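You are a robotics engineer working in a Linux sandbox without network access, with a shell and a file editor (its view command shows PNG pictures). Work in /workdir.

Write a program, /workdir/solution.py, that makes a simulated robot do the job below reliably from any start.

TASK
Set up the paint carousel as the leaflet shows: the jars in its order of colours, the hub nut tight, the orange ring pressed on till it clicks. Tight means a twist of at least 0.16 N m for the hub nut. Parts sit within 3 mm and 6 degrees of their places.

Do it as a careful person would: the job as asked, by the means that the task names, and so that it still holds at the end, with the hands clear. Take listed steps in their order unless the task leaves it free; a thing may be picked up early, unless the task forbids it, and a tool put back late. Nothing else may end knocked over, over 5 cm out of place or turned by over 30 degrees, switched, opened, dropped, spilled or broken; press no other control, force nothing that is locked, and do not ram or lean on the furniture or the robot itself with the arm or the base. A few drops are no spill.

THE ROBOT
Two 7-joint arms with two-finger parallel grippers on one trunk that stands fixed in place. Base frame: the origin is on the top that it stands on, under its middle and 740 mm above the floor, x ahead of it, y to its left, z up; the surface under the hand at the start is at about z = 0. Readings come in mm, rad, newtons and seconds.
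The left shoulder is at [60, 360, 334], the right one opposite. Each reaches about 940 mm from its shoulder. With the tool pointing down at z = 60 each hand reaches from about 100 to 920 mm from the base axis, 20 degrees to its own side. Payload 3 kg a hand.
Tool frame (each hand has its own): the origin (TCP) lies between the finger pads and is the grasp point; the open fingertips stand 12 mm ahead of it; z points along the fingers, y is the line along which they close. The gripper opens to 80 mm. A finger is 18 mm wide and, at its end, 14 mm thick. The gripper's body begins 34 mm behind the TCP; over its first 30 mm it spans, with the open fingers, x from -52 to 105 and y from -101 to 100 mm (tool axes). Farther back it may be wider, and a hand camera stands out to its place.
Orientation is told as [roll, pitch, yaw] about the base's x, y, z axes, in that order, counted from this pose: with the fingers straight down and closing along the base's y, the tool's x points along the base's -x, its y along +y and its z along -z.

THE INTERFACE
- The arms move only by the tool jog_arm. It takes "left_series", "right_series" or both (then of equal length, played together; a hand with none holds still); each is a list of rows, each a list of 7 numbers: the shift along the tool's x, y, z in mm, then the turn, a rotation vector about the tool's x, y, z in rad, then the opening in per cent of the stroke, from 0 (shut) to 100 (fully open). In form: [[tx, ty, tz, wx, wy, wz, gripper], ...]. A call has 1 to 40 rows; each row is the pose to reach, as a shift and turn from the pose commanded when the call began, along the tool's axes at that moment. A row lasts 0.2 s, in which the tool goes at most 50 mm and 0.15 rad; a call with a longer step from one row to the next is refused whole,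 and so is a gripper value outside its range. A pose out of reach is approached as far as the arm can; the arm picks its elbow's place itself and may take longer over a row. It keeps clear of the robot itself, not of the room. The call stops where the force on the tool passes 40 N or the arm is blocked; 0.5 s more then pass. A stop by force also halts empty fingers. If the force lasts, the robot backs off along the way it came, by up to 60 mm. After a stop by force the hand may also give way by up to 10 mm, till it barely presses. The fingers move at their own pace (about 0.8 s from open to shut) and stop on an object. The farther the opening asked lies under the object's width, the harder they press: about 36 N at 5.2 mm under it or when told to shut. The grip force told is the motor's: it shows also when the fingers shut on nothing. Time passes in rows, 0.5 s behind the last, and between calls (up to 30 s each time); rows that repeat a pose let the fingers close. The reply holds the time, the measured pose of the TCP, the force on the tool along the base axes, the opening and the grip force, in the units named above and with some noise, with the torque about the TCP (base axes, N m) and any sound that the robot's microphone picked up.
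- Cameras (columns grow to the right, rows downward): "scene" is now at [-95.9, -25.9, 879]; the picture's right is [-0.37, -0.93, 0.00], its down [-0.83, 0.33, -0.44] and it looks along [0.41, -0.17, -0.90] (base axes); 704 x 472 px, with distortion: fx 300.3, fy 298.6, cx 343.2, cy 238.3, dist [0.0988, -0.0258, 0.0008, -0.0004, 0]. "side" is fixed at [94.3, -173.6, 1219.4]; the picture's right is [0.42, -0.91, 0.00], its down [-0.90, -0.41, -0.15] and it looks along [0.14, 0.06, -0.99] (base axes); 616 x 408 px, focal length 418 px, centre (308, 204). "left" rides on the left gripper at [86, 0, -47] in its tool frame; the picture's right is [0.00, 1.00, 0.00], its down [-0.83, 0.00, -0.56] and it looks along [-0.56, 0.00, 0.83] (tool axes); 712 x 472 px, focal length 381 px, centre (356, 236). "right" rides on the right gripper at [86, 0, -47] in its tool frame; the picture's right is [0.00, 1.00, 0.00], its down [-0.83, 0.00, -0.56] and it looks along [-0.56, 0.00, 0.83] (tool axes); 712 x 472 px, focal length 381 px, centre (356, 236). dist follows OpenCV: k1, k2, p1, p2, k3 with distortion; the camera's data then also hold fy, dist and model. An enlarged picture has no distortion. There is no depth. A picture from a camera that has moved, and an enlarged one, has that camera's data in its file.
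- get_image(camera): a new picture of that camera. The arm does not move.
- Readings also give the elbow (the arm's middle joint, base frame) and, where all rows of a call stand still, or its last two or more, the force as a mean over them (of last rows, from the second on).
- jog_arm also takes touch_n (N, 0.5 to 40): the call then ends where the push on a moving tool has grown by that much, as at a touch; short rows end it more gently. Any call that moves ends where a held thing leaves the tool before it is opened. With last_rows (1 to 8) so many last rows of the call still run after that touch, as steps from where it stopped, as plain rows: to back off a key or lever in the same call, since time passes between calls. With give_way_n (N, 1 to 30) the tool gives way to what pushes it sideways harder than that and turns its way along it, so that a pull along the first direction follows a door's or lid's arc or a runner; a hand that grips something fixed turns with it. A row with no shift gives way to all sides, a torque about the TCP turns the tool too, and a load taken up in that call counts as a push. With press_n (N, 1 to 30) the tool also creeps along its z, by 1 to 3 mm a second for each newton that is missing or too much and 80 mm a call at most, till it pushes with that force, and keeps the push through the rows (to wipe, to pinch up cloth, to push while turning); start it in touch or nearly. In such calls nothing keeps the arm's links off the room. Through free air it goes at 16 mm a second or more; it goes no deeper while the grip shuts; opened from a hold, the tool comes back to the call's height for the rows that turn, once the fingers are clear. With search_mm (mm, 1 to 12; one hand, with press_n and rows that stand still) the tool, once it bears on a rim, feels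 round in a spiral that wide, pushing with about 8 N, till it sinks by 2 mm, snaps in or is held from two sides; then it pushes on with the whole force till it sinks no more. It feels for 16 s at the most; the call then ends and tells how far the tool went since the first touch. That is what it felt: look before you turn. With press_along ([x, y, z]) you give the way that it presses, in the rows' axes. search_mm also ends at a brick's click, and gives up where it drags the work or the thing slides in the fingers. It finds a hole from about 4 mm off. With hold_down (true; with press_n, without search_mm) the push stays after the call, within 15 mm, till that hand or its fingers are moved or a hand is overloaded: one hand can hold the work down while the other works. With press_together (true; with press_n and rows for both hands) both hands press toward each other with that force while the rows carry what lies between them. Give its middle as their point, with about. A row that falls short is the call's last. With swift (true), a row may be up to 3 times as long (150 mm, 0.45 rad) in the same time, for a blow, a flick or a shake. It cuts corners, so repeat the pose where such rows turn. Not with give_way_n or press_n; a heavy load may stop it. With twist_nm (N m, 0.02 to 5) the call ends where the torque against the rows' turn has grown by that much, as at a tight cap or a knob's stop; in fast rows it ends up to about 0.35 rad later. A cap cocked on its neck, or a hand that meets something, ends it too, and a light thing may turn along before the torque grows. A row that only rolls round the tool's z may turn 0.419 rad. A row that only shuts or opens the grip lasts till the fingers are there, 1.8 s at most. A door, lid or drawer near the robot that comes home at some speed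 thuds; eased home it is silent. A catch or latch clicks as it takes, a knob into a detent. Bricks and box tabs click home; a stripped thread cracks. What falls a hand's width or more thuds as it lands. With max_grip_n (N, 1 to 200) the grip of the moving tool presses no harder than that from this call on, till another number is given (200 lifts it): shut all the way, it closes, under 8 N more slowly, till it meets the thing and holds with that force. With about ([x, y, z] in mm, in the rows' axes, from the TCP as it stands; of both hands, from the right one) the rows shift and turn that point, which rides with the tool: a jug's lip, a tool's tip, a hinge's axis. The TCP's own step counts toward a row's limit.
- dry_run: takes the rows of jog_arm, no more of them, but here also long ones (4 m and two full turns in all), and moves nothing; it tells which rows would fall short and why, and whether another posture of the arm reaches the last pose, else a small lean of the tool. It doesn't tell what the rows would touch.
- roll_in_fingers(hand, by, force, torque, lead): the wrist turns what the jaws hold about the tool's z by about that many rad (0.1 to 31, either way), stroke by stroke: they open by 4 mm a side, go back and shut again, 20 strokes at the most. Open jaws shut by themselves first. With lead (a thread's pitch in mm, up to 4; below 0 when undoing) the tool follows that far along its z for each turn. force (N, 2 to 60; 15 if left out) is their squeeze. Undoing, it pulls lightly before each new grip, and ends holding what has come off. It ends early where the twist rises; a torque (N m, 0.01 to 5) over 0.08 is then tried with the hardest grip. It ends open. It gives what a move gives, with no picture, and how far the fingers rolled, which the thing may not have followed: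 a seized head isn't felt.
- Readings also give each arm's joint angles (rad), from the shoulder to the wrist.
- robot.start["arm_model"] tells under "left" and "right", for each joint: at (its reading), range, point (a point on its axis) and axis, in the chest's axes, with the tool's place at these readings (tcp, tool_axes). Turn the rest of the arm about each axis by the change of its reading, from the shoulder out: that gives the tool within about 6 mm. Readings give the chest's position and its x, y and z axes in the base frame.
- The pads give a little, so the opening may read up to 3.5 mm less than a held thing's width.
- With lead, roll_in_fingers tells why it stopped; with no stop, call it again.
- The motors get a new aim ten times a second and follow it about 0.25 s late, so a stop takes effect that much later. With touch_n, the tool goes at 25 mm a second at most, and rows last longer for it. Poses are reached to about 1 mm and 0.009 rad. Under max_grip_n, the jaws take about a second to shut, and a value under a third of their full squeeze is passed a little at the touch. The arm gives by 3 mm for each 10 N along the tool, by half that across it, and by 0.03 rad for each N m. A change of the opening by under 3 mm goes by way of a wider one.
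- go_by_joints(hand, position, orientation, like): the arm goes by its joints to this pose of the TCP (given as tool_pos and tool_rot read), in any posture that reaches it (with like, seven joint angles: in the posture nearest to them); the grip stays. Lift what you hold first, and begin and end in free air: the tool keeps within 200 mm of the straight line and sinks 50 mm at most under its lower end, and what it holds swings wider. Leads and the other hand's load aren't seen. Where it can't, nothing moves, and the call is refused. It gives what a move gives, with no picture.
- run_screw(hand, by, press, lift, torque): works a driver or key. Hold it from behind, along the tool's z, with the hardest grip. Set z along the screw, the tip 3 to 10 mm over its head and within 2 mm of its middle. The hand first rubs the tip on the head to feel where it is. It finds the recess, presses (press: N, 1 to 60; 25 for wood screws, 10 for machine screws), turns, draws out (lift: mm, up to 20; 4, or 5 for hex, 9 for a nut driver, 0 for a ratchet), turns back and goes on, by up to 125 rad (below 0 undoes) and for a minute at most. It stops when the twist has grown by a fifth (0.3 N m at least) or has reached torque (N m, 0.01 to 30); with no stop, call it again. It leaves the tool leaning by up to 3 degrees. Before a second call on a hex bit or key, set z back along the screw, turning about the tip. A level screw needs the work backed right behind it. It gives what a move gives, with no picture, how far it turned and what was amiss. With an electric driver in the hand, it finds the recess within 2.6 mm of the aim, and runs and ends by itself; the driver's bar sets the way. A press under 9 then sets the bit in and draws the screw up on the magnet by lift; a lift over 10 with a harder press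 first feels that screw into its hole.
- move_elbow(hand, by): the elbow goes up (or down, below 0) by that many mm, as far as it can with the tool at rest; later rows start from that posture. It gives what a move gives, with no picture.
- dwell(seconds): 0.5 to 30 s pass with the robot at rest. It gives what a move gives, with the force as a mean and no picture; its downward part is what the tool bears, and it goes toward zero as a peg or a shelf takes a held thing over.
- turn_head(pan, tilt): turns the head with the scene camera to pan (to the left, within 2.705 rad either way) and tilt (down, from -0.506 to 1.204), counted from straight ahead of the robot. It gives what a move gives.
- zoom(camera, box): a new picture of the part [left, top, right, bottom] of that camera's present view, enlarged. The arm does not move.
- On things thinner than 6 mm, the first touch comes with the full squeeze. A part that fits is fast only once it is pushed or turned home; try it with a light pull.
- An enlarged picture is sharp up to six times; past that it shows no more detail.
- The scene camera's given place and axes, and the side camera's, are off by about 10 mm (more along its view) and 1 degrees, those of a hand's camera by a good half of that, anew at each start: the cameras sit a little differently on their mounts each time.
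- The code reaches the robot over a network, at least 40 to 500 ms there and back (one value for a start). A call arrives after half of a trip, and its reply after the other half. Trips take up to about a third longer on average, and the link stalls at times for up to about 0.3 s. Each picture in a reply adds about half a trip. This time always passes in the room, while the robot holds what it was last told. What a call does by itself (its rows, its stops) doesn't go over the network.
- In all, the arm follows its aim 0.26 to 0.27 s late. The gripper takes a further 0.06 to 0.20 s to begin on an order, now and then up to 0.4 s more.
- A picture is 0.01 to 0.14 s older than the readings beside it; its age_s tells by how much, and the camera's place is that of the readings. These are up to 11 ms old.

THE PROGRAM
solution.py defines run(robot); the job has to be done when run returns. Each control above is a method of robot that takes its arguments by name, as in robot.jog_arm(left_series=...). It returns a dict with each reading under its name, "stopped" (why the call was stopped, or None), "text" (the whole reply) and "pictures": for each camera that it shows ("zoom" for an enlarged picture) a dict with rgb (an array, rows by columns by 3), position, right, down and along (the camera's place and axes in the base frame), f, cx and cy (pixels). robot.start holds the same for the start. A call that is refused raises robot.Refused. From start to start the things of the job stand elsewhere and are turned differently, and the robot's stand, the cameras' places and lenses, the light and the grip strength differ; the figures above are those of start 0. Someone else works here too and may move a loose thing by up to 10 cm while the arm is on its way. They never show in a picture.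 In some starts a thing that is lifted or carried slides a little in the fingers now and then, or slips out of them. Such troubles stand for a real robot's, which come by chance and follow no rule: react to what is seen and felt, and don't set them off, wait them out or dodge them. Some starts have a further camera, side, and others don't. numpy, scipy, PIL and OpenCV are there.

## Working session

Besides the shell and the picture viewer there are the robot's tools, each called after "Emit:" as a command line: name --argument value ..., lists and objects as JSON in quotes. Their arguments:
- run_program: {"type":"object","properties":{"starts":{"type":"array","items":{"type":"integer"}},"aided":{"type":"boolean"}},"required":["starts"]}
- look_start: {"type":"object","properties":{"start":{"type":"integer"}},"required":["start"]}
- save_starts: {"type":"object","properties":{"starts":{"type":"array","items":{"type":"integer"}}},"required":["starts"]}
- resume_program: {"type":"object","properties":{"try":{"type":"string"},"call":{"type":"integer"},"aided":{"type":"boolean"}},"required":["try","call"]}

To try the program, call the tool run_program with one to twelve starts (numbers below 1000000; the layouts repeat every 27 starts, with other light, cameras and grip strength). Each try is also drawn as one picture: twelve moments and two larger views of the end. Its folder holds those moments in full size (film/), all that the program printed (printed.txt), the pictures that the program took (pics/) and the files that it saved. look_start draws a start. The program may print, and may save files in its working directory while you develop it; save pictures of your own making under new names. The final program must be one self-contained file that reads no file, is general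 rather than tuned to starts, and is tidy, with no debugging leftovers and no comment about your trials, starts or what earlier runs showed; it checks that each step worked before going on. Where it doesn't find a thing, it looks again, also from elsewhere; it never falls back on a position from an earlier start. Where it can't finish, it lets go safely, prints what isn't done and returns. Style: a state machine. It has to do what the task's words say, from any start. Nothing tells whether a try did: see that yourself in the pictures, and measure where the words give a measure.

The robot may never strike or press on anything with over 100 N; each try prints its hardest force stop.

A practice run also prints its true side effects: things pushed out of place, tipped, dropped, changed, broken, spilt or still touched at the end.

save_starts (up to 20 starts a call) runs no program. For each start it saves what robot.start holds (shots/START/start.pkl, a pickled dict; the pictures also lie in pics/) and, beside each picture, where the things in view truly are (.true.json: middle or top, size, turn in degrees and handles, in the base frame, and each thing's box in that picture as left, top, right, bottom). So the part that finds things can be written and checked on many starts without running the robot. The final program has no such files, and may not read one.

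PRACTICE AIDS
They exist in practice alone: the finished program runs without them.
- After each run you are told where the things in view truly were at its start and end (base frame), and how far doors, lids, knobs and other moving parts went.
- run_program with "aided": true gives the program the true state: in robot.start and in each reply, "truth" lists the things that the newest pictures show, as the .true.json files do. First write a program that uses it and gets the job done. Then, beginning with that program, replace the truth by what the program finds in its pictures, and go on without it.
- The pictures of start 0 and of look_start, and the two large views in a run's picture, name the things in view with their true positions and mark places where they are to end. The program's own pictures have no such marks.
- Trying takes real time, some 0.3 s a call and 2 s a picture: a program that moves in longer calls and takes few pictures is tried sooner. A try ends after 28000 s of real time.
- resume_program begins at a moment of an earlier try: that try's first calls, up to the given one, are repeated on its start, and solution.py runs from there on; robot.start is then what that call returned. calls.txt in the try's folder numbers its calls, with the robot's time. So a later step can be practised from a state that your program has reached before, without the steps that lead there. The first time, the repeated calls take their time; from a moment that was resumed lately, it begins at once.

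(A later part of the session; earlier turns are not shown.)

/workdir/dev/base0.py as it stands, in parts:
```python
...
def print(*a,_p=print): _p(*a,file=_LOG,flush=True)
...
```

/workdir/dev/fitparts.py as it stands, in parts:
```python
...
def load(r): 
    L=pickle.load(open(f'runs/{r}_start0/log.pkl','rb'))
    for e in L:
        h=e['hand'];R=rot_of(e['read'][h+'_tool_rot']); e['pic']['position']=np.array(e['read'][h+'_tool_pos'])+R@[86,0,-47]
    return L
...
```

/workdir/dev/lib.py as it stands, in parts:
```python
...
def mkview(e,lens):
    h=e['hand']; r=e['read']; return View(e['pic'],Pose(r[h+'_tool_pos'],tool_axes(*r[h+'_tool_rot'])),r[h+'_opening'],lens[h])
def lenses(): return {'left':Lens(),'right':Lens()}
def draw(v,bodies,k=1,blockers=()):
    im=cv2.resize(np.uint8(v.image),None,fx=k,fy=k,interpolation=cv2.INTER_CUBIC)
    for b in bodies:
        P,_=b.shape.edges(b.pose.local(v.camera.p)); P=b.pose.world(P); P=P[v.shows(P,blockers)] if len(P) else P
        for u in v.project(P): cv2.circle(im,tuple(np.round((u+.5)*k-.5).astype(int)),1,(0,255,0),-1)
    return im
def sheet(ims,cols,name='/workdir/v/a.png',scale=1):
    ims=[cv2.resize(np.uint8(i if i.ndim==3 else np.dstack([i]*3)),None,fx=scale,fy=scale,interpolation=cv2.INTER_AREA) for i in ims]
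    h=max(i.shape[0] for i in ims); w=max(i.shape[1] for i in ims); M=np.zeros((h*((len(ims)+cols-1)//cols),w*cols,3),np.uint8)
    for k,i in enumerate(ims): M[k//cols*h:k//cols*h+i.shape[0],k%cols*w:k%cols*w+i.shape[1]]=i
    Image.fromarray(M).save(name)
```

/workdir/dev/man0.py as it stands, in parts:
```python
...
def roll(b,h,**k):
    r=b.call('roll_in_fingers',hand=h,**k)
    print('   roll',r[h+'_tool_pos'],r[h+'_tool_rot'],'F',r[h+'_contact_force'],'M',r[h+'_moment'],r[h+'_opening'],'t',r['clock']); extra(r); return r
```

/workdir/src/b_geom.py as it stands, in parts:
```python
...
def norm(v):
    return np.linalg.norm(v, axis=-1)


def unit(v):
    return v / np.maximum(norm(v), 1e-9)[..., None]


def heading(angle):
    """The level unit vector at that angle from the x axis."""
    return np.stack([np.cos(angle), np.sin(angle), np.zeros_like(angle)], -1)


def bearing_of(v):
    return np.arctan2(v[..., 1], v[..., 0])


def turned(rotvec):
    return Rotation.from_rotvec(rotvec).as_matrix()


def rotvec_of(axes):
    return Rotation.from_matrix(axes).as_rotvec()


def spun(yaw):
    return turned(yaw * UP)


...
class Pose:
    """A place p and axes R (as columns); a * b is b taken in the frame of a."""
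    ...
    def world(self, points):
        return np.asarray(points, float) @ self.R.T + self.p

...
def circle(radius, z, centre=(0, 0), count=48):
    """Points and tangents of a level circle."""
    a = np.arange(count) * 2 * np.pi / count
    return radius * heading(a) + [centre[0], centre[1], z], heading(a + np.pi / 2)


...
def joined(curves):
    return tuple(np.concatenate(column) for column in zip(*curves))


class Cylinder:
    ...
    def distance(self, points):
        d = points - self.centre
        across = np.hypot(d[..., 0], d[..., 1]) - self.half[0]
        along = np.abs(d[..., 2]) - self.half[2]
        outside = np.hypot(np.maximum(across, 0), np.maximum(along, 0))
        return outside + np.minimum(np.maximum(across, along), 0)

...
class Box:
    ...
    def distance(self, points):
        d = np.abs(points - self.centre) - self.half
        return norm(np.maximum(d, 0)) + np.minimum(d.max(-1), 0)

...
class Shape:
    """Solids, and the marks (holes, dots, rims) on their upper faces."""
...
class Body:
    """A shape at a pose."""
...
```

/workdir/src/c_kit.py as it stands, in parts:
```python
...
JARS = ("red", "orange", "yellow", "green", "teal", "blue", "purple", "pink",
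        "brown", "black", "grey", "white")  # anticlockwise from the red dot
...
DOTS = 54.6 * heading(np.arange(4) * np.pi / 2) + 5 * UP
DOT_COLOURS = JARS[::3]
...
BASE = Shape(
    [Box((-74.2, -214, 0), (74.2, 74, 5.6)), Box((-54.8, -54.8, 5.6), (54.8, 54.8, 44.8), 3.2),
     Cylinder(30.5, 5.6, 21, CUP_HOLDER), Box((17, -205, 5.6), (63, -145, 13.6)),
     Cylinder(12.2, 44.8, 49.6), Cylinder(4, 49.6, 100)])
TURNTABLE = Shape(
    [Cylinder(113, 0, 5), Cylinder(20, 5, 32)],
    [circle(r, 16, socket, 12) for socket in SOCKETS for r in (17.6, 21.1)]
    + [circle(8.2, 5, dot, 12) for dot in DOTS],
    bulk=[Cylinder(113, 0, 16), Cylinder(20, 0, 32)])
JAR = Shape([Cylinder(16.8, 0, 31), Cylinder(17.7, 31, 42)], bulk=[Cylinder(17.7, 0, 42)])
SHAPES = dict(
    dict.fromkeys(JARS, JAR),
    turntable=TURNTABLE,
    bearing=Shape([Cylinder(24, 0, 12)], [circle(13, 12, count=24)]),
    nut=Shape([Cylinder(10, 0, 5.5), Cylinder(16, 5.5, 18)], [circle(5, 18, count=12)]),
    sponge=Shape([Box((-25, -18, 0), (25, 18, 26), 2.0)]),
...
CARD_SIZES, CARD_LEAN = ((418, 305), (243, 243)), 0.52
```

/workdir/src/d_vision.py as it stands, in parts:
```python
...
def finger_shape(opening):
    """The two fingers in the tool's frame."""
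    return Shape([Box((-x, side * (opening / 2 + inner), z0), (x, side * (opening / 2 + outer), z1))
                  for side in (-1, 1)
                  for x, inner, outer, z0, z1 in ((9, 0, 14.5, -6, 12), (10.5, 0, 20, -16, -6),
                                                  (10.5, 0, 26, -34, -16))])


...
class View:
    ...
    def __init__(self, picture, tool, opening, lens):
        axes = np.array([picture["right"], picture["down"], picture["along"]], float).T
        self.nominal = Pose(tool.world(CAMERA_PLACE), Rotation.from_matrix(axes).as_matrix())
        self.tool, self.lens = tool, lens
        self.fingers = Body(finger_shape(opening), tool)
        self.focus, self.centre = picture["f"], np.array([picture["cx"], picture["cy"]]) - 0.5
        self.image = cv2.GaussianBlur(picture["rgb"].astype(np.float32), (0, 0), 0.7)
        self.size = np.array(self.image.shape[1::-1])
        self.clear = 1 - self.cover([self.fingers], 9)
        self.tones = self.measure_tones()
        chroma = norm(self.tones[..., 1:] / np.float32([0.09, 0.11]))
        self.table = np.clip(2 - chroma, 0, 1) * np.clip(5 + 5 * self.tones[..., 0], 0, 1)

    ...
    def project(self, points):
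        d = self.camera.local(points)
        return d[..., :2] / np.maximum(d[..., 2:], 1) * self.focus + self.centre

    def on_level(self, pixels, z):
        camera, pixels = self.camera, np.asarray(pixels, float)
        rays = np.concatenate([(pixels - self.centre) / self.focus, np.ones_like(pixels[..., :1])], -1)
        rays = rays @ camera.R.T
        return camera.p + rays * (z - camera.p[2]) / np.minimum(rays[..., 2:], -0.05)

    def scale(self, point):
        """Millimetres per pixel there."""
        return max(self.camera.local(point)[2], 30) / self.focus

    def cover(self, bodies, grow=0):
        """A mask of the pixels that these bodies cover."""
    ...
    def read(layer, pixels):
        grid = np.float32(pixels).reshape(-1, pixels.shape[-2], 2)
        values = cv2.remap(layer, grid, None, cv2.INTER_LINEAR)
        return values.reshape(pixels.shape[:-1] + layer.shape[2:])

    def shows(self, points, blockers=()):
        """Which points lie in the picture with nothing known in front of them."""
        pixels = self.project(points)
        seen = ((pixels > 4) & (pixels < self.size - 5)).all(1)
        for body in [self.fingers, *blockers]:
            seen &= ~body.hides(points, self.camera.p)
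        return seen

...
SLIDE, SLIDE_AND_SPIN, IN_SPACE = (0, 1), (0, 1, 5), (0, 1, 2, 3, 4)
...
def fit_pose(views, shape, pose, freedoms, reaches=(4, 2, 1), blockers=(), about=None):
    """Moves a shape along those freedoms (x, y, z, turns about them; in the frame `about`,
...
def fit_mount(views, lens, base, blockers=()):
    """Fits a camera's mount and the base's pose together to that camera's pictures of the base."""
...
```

View /workdir/v/a.png

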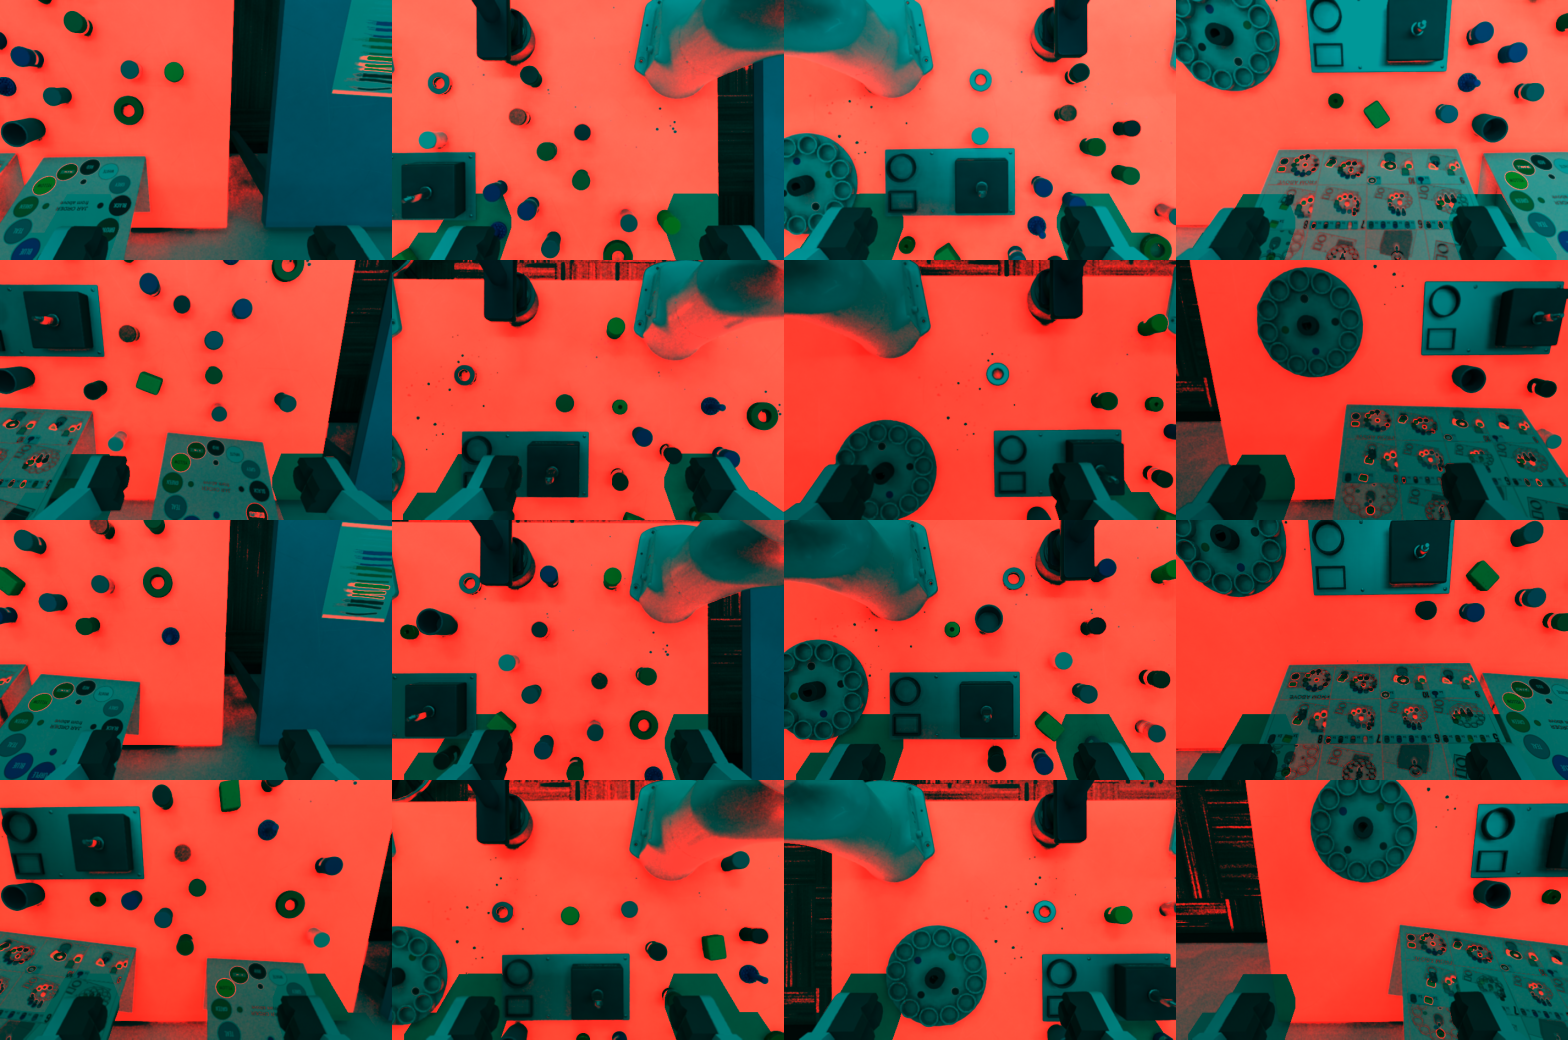

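```bash
cd /workdir; python3 - <<'E'
s=open('src/d_vision.py').read()
s=s.replace("((9, 0, 14.5, -6, 12), (10.5, 0, 20, -16, -6),\n                                                  (10.5, 0, 26, -34, -16))","((9, 0, 14.5, -6, 12), (10.5, 2, 21, -15, -6),\n                                                  (10.5, 9, 26, -34, -15))")
s=s.replace("np.float32([0.09, 0.11])","np.float32([0.06, 0.07])").replace("self.cover([self.fingers], 9)","self.cover([self.fingers], 6)")
open('src/d_vision.py','w').write(s)
E
cat > src/e_find.py <<'E'

# ---------------------------------------------------------------- finding things

class Grid:
    """A level grid over the part of the table that some views show (rows along x)."""

    def __init__(self, views, step):
        corners = np.concatenate([v.on_level(np.array([[0, 0], [0, 1], [1, 0], [1, 1]]) * v.size, 0)
                                  for v in views])
        low = np.clip(corners.min(0)[:2], (-80, -900), (700, 700))
        high = np.clip(corners.max(0)[:2], low + 100, (860, 900))
        self.step, self.low = step, low
        self.xy = np.stack(np.meshgrid(*map(np.arange, low, high, (step, step)), indexing="ij"), -1)

    def points(self, z):
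        return np.dstack([self.xy, np.full(self.xy.shape[:2], z)])

    def blend(self, views, z, layer):
        """The mean over the views of layer(view) at that height, scaled to -1..1; 0 if unseen."""
        total, weight = 0.0, 1e-3
        for view in views:
            pixels = view.project(self.points(z))
            seen = view.read(view.clear, pixels)
            total, weight = total + seen * (2 * view.read(np.float32(layer(view)), pixels) - 1), weight + seen
        return total / weight

    def mean_over(self, values, zone, reach, yaw):
        """At each cell, the mean of values over zone(x, y), turned by yaw and put on that cell."""
        steps = np.arange(-int(reach / self.step), int(reach / self.step) + 1) * self.step
        x, y = np.meshgrid(steps, steps, indexing="ij")
        kernel = np.float32(zone(np.cos(yaw) * x + np.sin(yaw) * y, np.cos(yaw) * y - np.sin(yaw) * x))
        return cv2.filter2D(np.float32(values), -1, kernel / kernel.sum(), borderType=cv2.BORDER_CONSTANT)

    def best_match(self, pattern, reach, yaws, allowed=True):
        """The pose where the zones of a pattern [(values, zone)] all agree best, and how well."""
        best = -1.0, None
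        for yaw in yaws:
            means = np.array([self.mean_over(values, zone, reach, yaw) for values, zone in pattern])
            score = np.where(allowed, (means.mean(0) + means.min(0)) / 2, -1)
            cell = np.unravel_index(score.argmax(), score.shape)
            if score[cell] > best[0]:
                best = score[cell], Pose([*self.xy[cell], 0], spun(yaw))
        return best

    def away_from(self, bodies, margin):
        points = self.points(3.0)
        return np.all([body.distance(points) > margin for body in bodies] or [True], 0)


def strip(x0, x1, y0, y1):
    return lambda x, y: (x >= x0) & (x <= x1) & (y >= y0) & (y <= y1)


def annulus(r0, r1):
    return lambda x, y: (np.hypot(x, y) >= r0) & (np.hypot(x, y) <= r1)


def without(zone, hole):
    return lambda x, y: zone(x, y) & ~hole(x, y)


def is_table(view):
    return view.table


def is_grey(view):
    """Neutral things are bluer than the tan table."""
    return (norm(view.tones[..., 1:] - [-0.12, 0.25]) < 0.17) * (1 - view.table)


def is_dark(view):
    return (view.tones[..., 0] < -0.45) * is_grey(view)


def is_paper(view):
    return (view.tones[..., 0] > -1.0) * (1 - view.table)


def find_base(views):
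    grid = Grid(views, 5.0)
    grey, table = grid.blend(views, 5, is_grey), grid.blend(views, 0, is_table)
    pattern = [(grey, strip(-70, 70, -210, -70)), (grey, strip(-70, 70, -70, 70)),
               (table, without(strip(-104, 104, -244, 104), strip(-84, 84, -224, 84))),
               (grid.blend(views, 45, is_dark), strip(-45, 45, -45, 45))]
    score, pose = grid.best_match(pattern, 270, np.arange(-np.pi, np.pi, np.pi / 30))
    return pose if score > 0.4 else None


def card_body(foot, width, height):
    shape = Shape([Box((0, -width / 2, 0), (12, width / 2, height))],
                  bulk=[Box((0, -width / 2, -60), (140, width / 2, height))])
    return Body(shape, foot * Pose([0, 0, 0], turned([0, CARD_LEAN, 0])))


def find_cards(views, known):
    """The cards, by the line where each stands on the table."""
    grid, cards = Grid(views, 4.0), []
    paper, table = grid.blend(views, 0, is_paper), grid.blend(views, 0, is_table)
    for width, height in CARD_SIZES:
        half, free = width / 2, grid.away_from(known + cards, 12)
        ends = without(strip(-10, 12, -half - 30, half + 30), strip(-20, 20, -half - 8, half + 8))
        pattern = [(table, strip(-24, -2, -half, half)), (table, ends),
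                   (np.where(free, paper, -1), strip(2, 24, -half, half))]
        score, foot = grid.best_match(pattern, half + 40, np.arange(-0.8, 0.81, 0.04))
        if score > 0.4:
            cards.append(card_body(foot, width, height))
    return cards


def tone_at(views, points, blockers=()):
    """The typical tone of these points in the views that show most of them, or None."""
    tones = []
    for view in views:
        seen = view.shows(points, blockers)
        if seen.mean() > 0.5:
            tones.append(np.median(view.read(view.tones, view.project(points[seen])), 0))
    return np.median(tones, 0) if tones else None


def red_dot_angle(views, centre):
    """Where the red dot of a level turntable lies, from the colours of its four dots."""
    angles = np.arange(120) * np.pi / 60
    points = centre + norm(DOTS[0, :2]) * heading(angles) + 5 * UP
    contrast = np.zeros((120, 3))
    for view in views:
        seen = view.shows(points)
        if seen.sum() > 20:
            tones = view.read(view.tones, view.project(points[seen]))
            contrast[seen] += tones - np.median(tones, 0)
    dots = unit(np.array([TONES[colour] for colour in DOT_COLOURS]) - TONES["white"])
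    score = sum(np.roll(contrast @ dot, -30 * k + near) for k, dot in enumerate(dots) for near in (-2, 0, 2))
    return angles[score.argmax()]


def find_turntable(views, known):
    grid = Grid(views, 4.0)
    pattern = [(grid.blend(views, 8, is_grey), annulus(25, 105)),
               (grid.blend(views, 3, is_table), annulus(122, 140)),
               (grid.blend(views, 32, is_dark), annulus(0, 18))]
    score, pose = grid.best_match(pattern, 145, [0.0], grid.away_from(known, 60))
    if score < 0.35:
        return None
    pose = fit_pose(views, Shape(TURNTABLE.solids), pose, SLIDE, (10, 5, 2)).pose
    fit = fit_pose(views, TURNTABLE, Pose(pose.p, spun(red_dot_angle(views, pose.p))), SLIDE_AND_SPIN, (2, 1.5, 1))
    return fit.pose if fit.quality > 0.3 else None


# For each round kind of part: the circles (radius, height) that mark it from above,
# and where its colour is read (radii, height).
ROUND_KINDS = {
    "jar": ([(17.7, 42)], ((5, 9, 13), 42)),
    "cup": ([(26, 56)], ((20, 25), 56)),
    "ring": ([(30, 14), (16, 14)], ((21, 25), 14)),
    "bearing": ([(24, 12), (13, 12)], ((17, 20), 12)),
    "nut": ([(16, 18), (16, 18), (5, 18)], ((9, 12), 18)),
    "scrubber": ([(19.6, 4)], ((9, 13, 17), 6)),
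}


def kind_of(name):
    return "jar" if name in JARS else name


def face_points(name):
    """Points of a part's upper face, in its own frame."""
    if name == "sponge":
        return np.array([(x, y, 26.0) for x in (-18, -9, 0, 9, 18) for y in (-11, 0, 11)])
    radii, z = ROUND_KINDS[kind_of(name)][1]
    return joined(circle(r, z, count=12) for r in radii)[0]


def roundness(views, grid, radius, z, slopes):
    """At each cell, how well the edges of the views follow a circle around it at that height."""
    reach = int(radius / grid.step + 3)
    x, y = np.mgrid[-reach:reach + 1, -reach:reach + 1] * grid.step
    shell = np.exp(-0.5 * ((np.hypot(x, y) - radius) / (0.6 * grid.step)) ** 2)
    shell, double = np.float32(shell / shell.sum()), np.float32(2 * np.arctan2(y, x))
    best = np.zeros(grid.xy.shape[:2], np.float32)
    for view in views:
        key = id(view), z
        if key not in slopes:
            pixels = view.project(grid.points(z))
            blur = 0.35 * grid.step / view.scale(view.on_level(view.centre, z))
            level = view.read(cv2.GaussianBlur(np.sqrt(view.image), (0, 0), blur), pixels)
            gx, gy = (cv2.Scharr(level, -1, *order) / 32 for order in ((0, 1), (1, 0)))
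            xx, yy, xy = (cv2.transform(a * b, np.ones((1, 3))) for a, b in ((gx, gx), (gy, gy), (gx, gy)))
            weight = cv2.erode(view.read(view.clear, pixels), None) / (xx + yy + 0.08)
            slopes[key] = (xx - yy) * weight, 2 * xy * weight
        best = np.maximum(best, sum(cv2.filter2D(values, -1, shell * wave(double))
                                    for values, wave in zip(slopes[key], (np.cos, np.sin))))
    return best


def peaks(grid, score, least, most):
    top = (score >= cv2.dilate(score, np.ones((9, 9), np.uint8))) & (score > least)
    return grid.xy[top][np.argsort(-score[top])[:most]]


def sponge_guesses(views, grid, free):
    like = grid.blend(views, 26, lambda view: tone_gap(view.tones, "sponge") < 2.5)
    inside = strip(-24, 24, -17, 17)
    pattern = [(like, inside), (0.5 - like / 2, without(strip(-31, 31, -24, 24), inside))]
    score, pose = grid.best_match(pattern, 40, np.arange(12) * np.pi / 12, free)
    return [pose] if score > 0.3 else []


def on_table(views, shape, pose):
    """The share of the ground around a standing part that looks like the table."""
    points = pose.world(circle(shape.radius + 9, 0, count=32)[0])
    values = [view.read(view.table, view.project(points))[view.shows(points, [Body(shape, pose)])] for view in views]
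    return max([v.mean() for v in values if len(v) > 5], default=0.0)


Sighting = namedtuple("Sighting", "kind pose quality tone")


def sightings(views, kinds, known):
    """Things of those kinds that stand upright on the table, apart from the `known` bodies."""
    grid, slopes, found = Grid(views, 1.6), {}, []
    free = grid.away_from(known, 12)
    for kind in kinds:
        name = JARS[0] if kind == "jar" else kind
        if kind == "sponge":
            guesses = sponge_guesses(views, grid, free)
        else:
            score = np.mean([roundness(views, grid, r, z, slopes) for r, z in ROUND_KINDS[kind][0]], 0)
            guesses = [Pose([*xy, 0]) for xy in peaks(grid, score * free, 0.3, 24 if kind == "jar" else 5)]
        for guess in guesses:
            fit = fit_pose(views, SHAPES[name], guess, SLIDE_AND_SPIN if kind == "sponge" else SLIDE,
                           (3, 1.5), known)
            tone = tone_at(views, fit.pose.world(face_points(name)), known)
            if fit.quality > 0.3 and tone is not None and on_table(views, SHAPES[name], fit.pose) > 0.3:
                found.append(Sighting(kind, fit.pose, fit.quality, tone))
    return found

E
cat >> src/c_kit.py <<'E'
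TONES = dict(red=(-1,1.2,0.3),green=(-.4,-.6,-.3),purple=(-1,.4,.9),black=(-1.2,-.1,.25),white=(.2,-.1,.2),sponge=(-.1,.05,-.7))
def tone_gap(tones,name): return norm((tones-np.float32(TONES[name]))/np.float32([.3,.08,.15]))
E
cat > /tmp/t2.py <<'E'
exec(open('/workdir/dev/lib.py').read())
ims=[]
for s in (0,4,8,11):
    L=pickle.load(open(f'runs/010_start{s}/log.pkl','rb')); le=lenses()
    V=[mkview(e,le) for e in L[:4]]; T={t['name']:t for e in L for t in e.get('truth') or []}
    t=time.time(); base=find_base(V); print(s,'base',base.p,base.yaw,round(time.time()-t,1))
    for h,vs in (('left',V[:2]),('right',V[2:])):
        f=fit_mount(vs,le[h],base); print(h,f.pose.p,round(f.pose.yaw,3),f[1:],le[h].mount.p,rotvec_of(le[h].mount.R)*1000,round(time.time()-t,1))
    B=[Body(BASE,f.pose)]
    tt=find_turntable(V,B); print('tt',tt.p,np.degrees(tt.yaw)+90,T['turntable']['centre'],T['turntable']['yaw'],round(time.time()-t,1)); B.append(Body(TURNTABLE,tt))
    C=find_cards(V,B); print([(c.pose.p,round(bearing_of(c.pose.R[:,1])-np.pi/2,2)) for c in C],round(time.time()-t,1)); B+=C
    S=sightings(V,list(ROUND_KINDS)+['sponge'],B); print(round(time.time()-t,1))
    for x in S:
        n=min(T,key=lambda n:norm(x.pose.p[:2]-T[n]['centre'][:2])); d=norm(x.pose.p[:2]-T[n]['centre'][:2])
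        if s==0: print('  ',x.kind,x.pose.p[:2],round(x.quality,2),x.tone,n if d<30 else '-',round(d,1))
    if s==0: ims=[draw(v,B+[Body(SHAPES.get(x.kind,JAR),x.pose) for x in S]) for v in V]
sheet(ims,2)
E
python3 /tmp/t2.py
```

```text
0 base [ 320.   -167.54    0.  ] 4.440892098500626e-15 2.2
left [ 330.27 -165.47    0.  ] 0.001 (np.float64(0.6398467432950191), 261) [ 0.03  0.   21.02] [-13.51 -20.2    0.09] 2.6
right [336.49 323.76   0.  ] -0.001 (np.float64(0.7386634844868735), 838) [488.62  15.23   9.48] [-5.58  0.94  4.45] 3.1
tt [336.61 -65.92   0.  ] 112.05324824273845 [321.0, -549.0, 16.0] 112.0 3.7
[(array([592. , 211.2,   0. ]), np.float64(0.0))] 6.0
14.5
   jar [232.16 321.33] 0.33 [ 0.13 -0.05  0.12] - 160.1
   jar [ 225.51 -166.09] 0.56 [ 0.27 -0.11  0.2 ] white paint jar 10.0
   jar [210.6  149.23] 0.36 [-0.47 -0.06  0.12] black paint jar 9.0
   jar [378.16 521.44] 0.3 [-0.58 -0.31  0.54] - 190.9
   jar [257.42 561.67] 0.46 [-0.43  0.56 -0.63] - 267.1
   jar [102.48 529.49] 0.33 [-0.58  0.28  0.31] - 351.0
   jar [341.16 451.92] 0.38 [-1.05  0.11  0.4 ] - 131.2
   jar [318.21 634.78] 0.32 [-0.17 -0.53  0.04] - 312.6
   jar [249.39  74.72] 0.35 [-0.24  0.25 -0.17] orange paint jar 9.0
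   jar [498.36 398.69] 0.32 [-0.1   0.19  0.21] - 126.1
   jar [219.  635.9] 0.52 [-1.03 -0.12  0.25] - 350.6
   jar [186.   505.37] 0.39 [-0.37 -0.08  0.22] - 269.9
   jar [178.7   18.32] 0.35 [-0.34  0.07  0.03] brown paint jar 8.9
   cup [529.16 489.83] 0.47 [-1.26 -0.39  0.2 ] - 209.9
   cup [522.56  -2.11] 0.35 [-0.51 -0.55  0.14] rinse cup 12.7
   ring [480.67 222.43] 0.33 [-0.27  0.02 -0.04] - 96.4
   ring [539.66 514.02] 0.3 [-1.41 -0.53  0.23] - 235.2
   bearing [109.96 323.79] 0.4 [ 0.03 -0.07  0.17] - 194.9
   bearing [ 103.82 -163.61] 0.78 [-0.07 -0.11  0.23] thrust bearing 10.5
   nut [471.42 159.39] 0.43 [-0.4   0.09 -0.43] - 81.6
4 base [365.    87.52   0.  ] 4.440892098500626e-15 2.0
left [377.07  94.07   0.  ] 0.002 (np.float64(0.6761453396524486), 633) [-5.57  7.84 -3.84] [ 1.63  2.13 -9.24] 2.5
right [384.21 836.63   0.  ] 0.002 (np.float64(0.6689814814814815), 864) [754.31  10.02   6.37] [-7.68  9.23 -0.39] 2.9Traceback (most recent call last):
  File "/tmp/t2.py", line 10, in <module>
    tt=find_turntable(V,B); print('tt',tt.p,np.degrees(tt.yaw)+90,T['turntable']['centre'],T['turntable']['yaw'],round(time.time()-t,1)); B.append(Body(TURNTABLE,tt))
                                       ^^^^
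AttributeError: 'NoneType' object has no attribute 'p'
```

View /workdir/v/a.png

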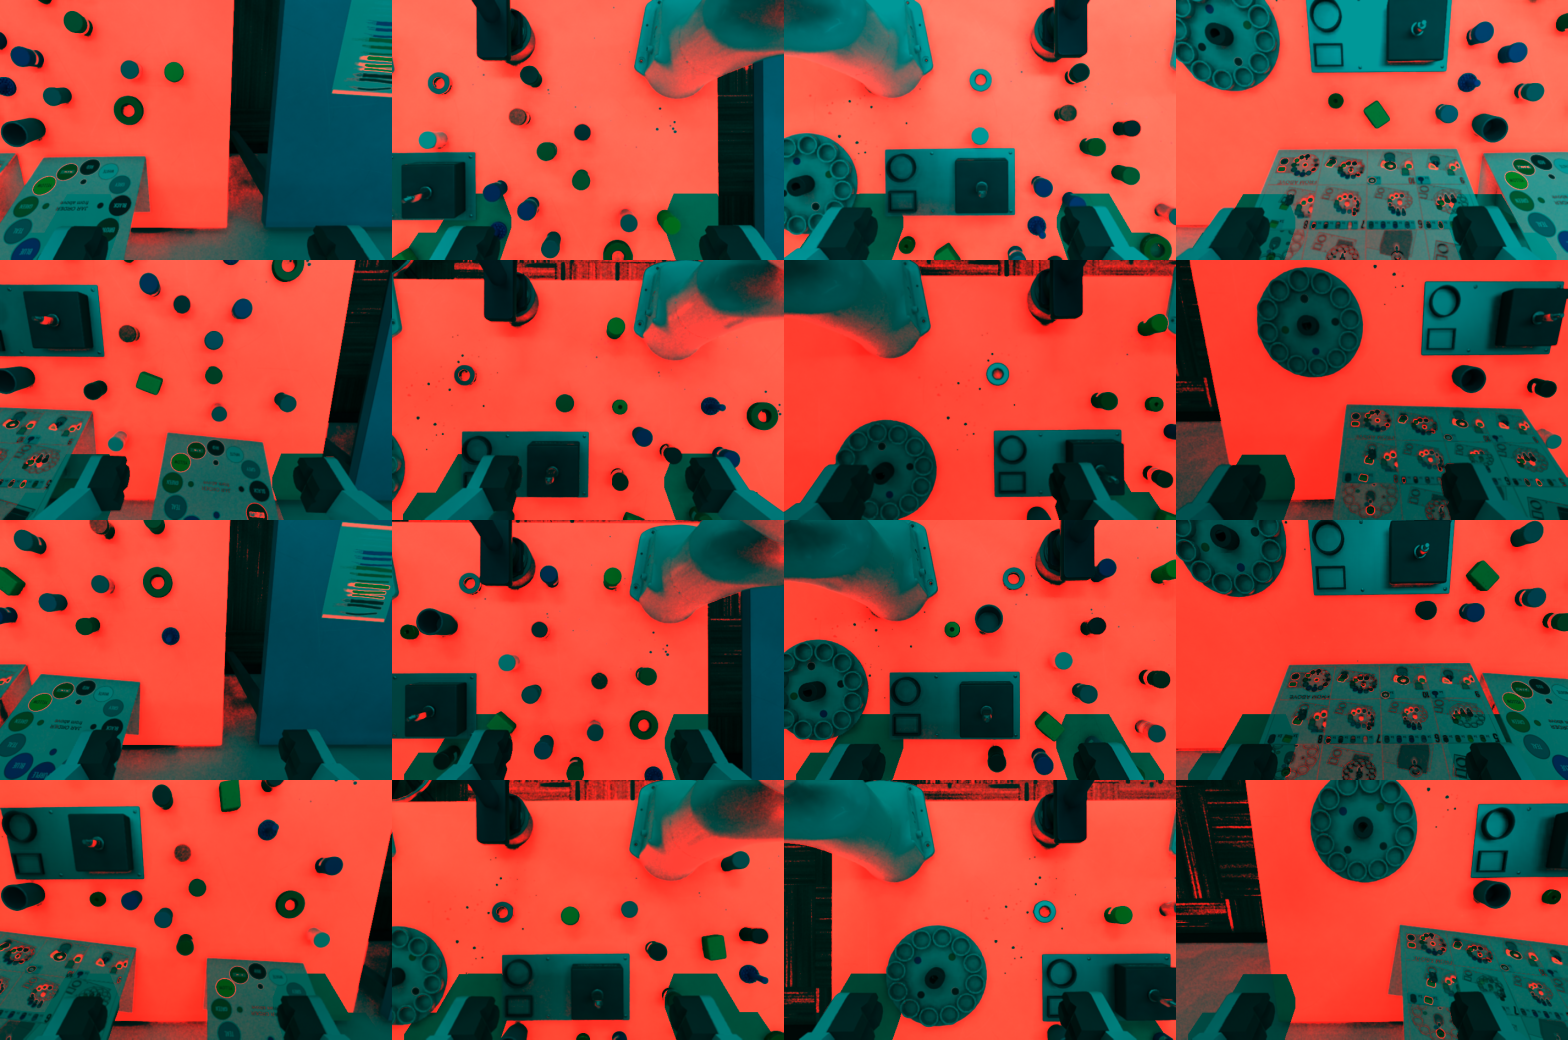

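```bash
cd /workdir && ls && ls src dev && wc -l src/*.py
```

```text
dev
pics
runs
shots
solution.py
src
start0
v
dev:
base0.py
base_fit.pkl
base_fit2.pkl
e1.py
e2.py
e3.py
e4.py
e5.py
e6.py
e7.py
e8.py
e9.py
fitbase.py
fitparts.py
kin0.py
lib.py
man0.py
mont.py
selfc.py
vis0.py

src:
a_head.py
b_geom.py
c_kit.py
d_vision.py
e_find.py
   14 src/a_head.py
  226 src/b_geom.py
   40 src/c_kit.py
  196 src/d_vision.py
  235 src/e_find.py
  711 total
```

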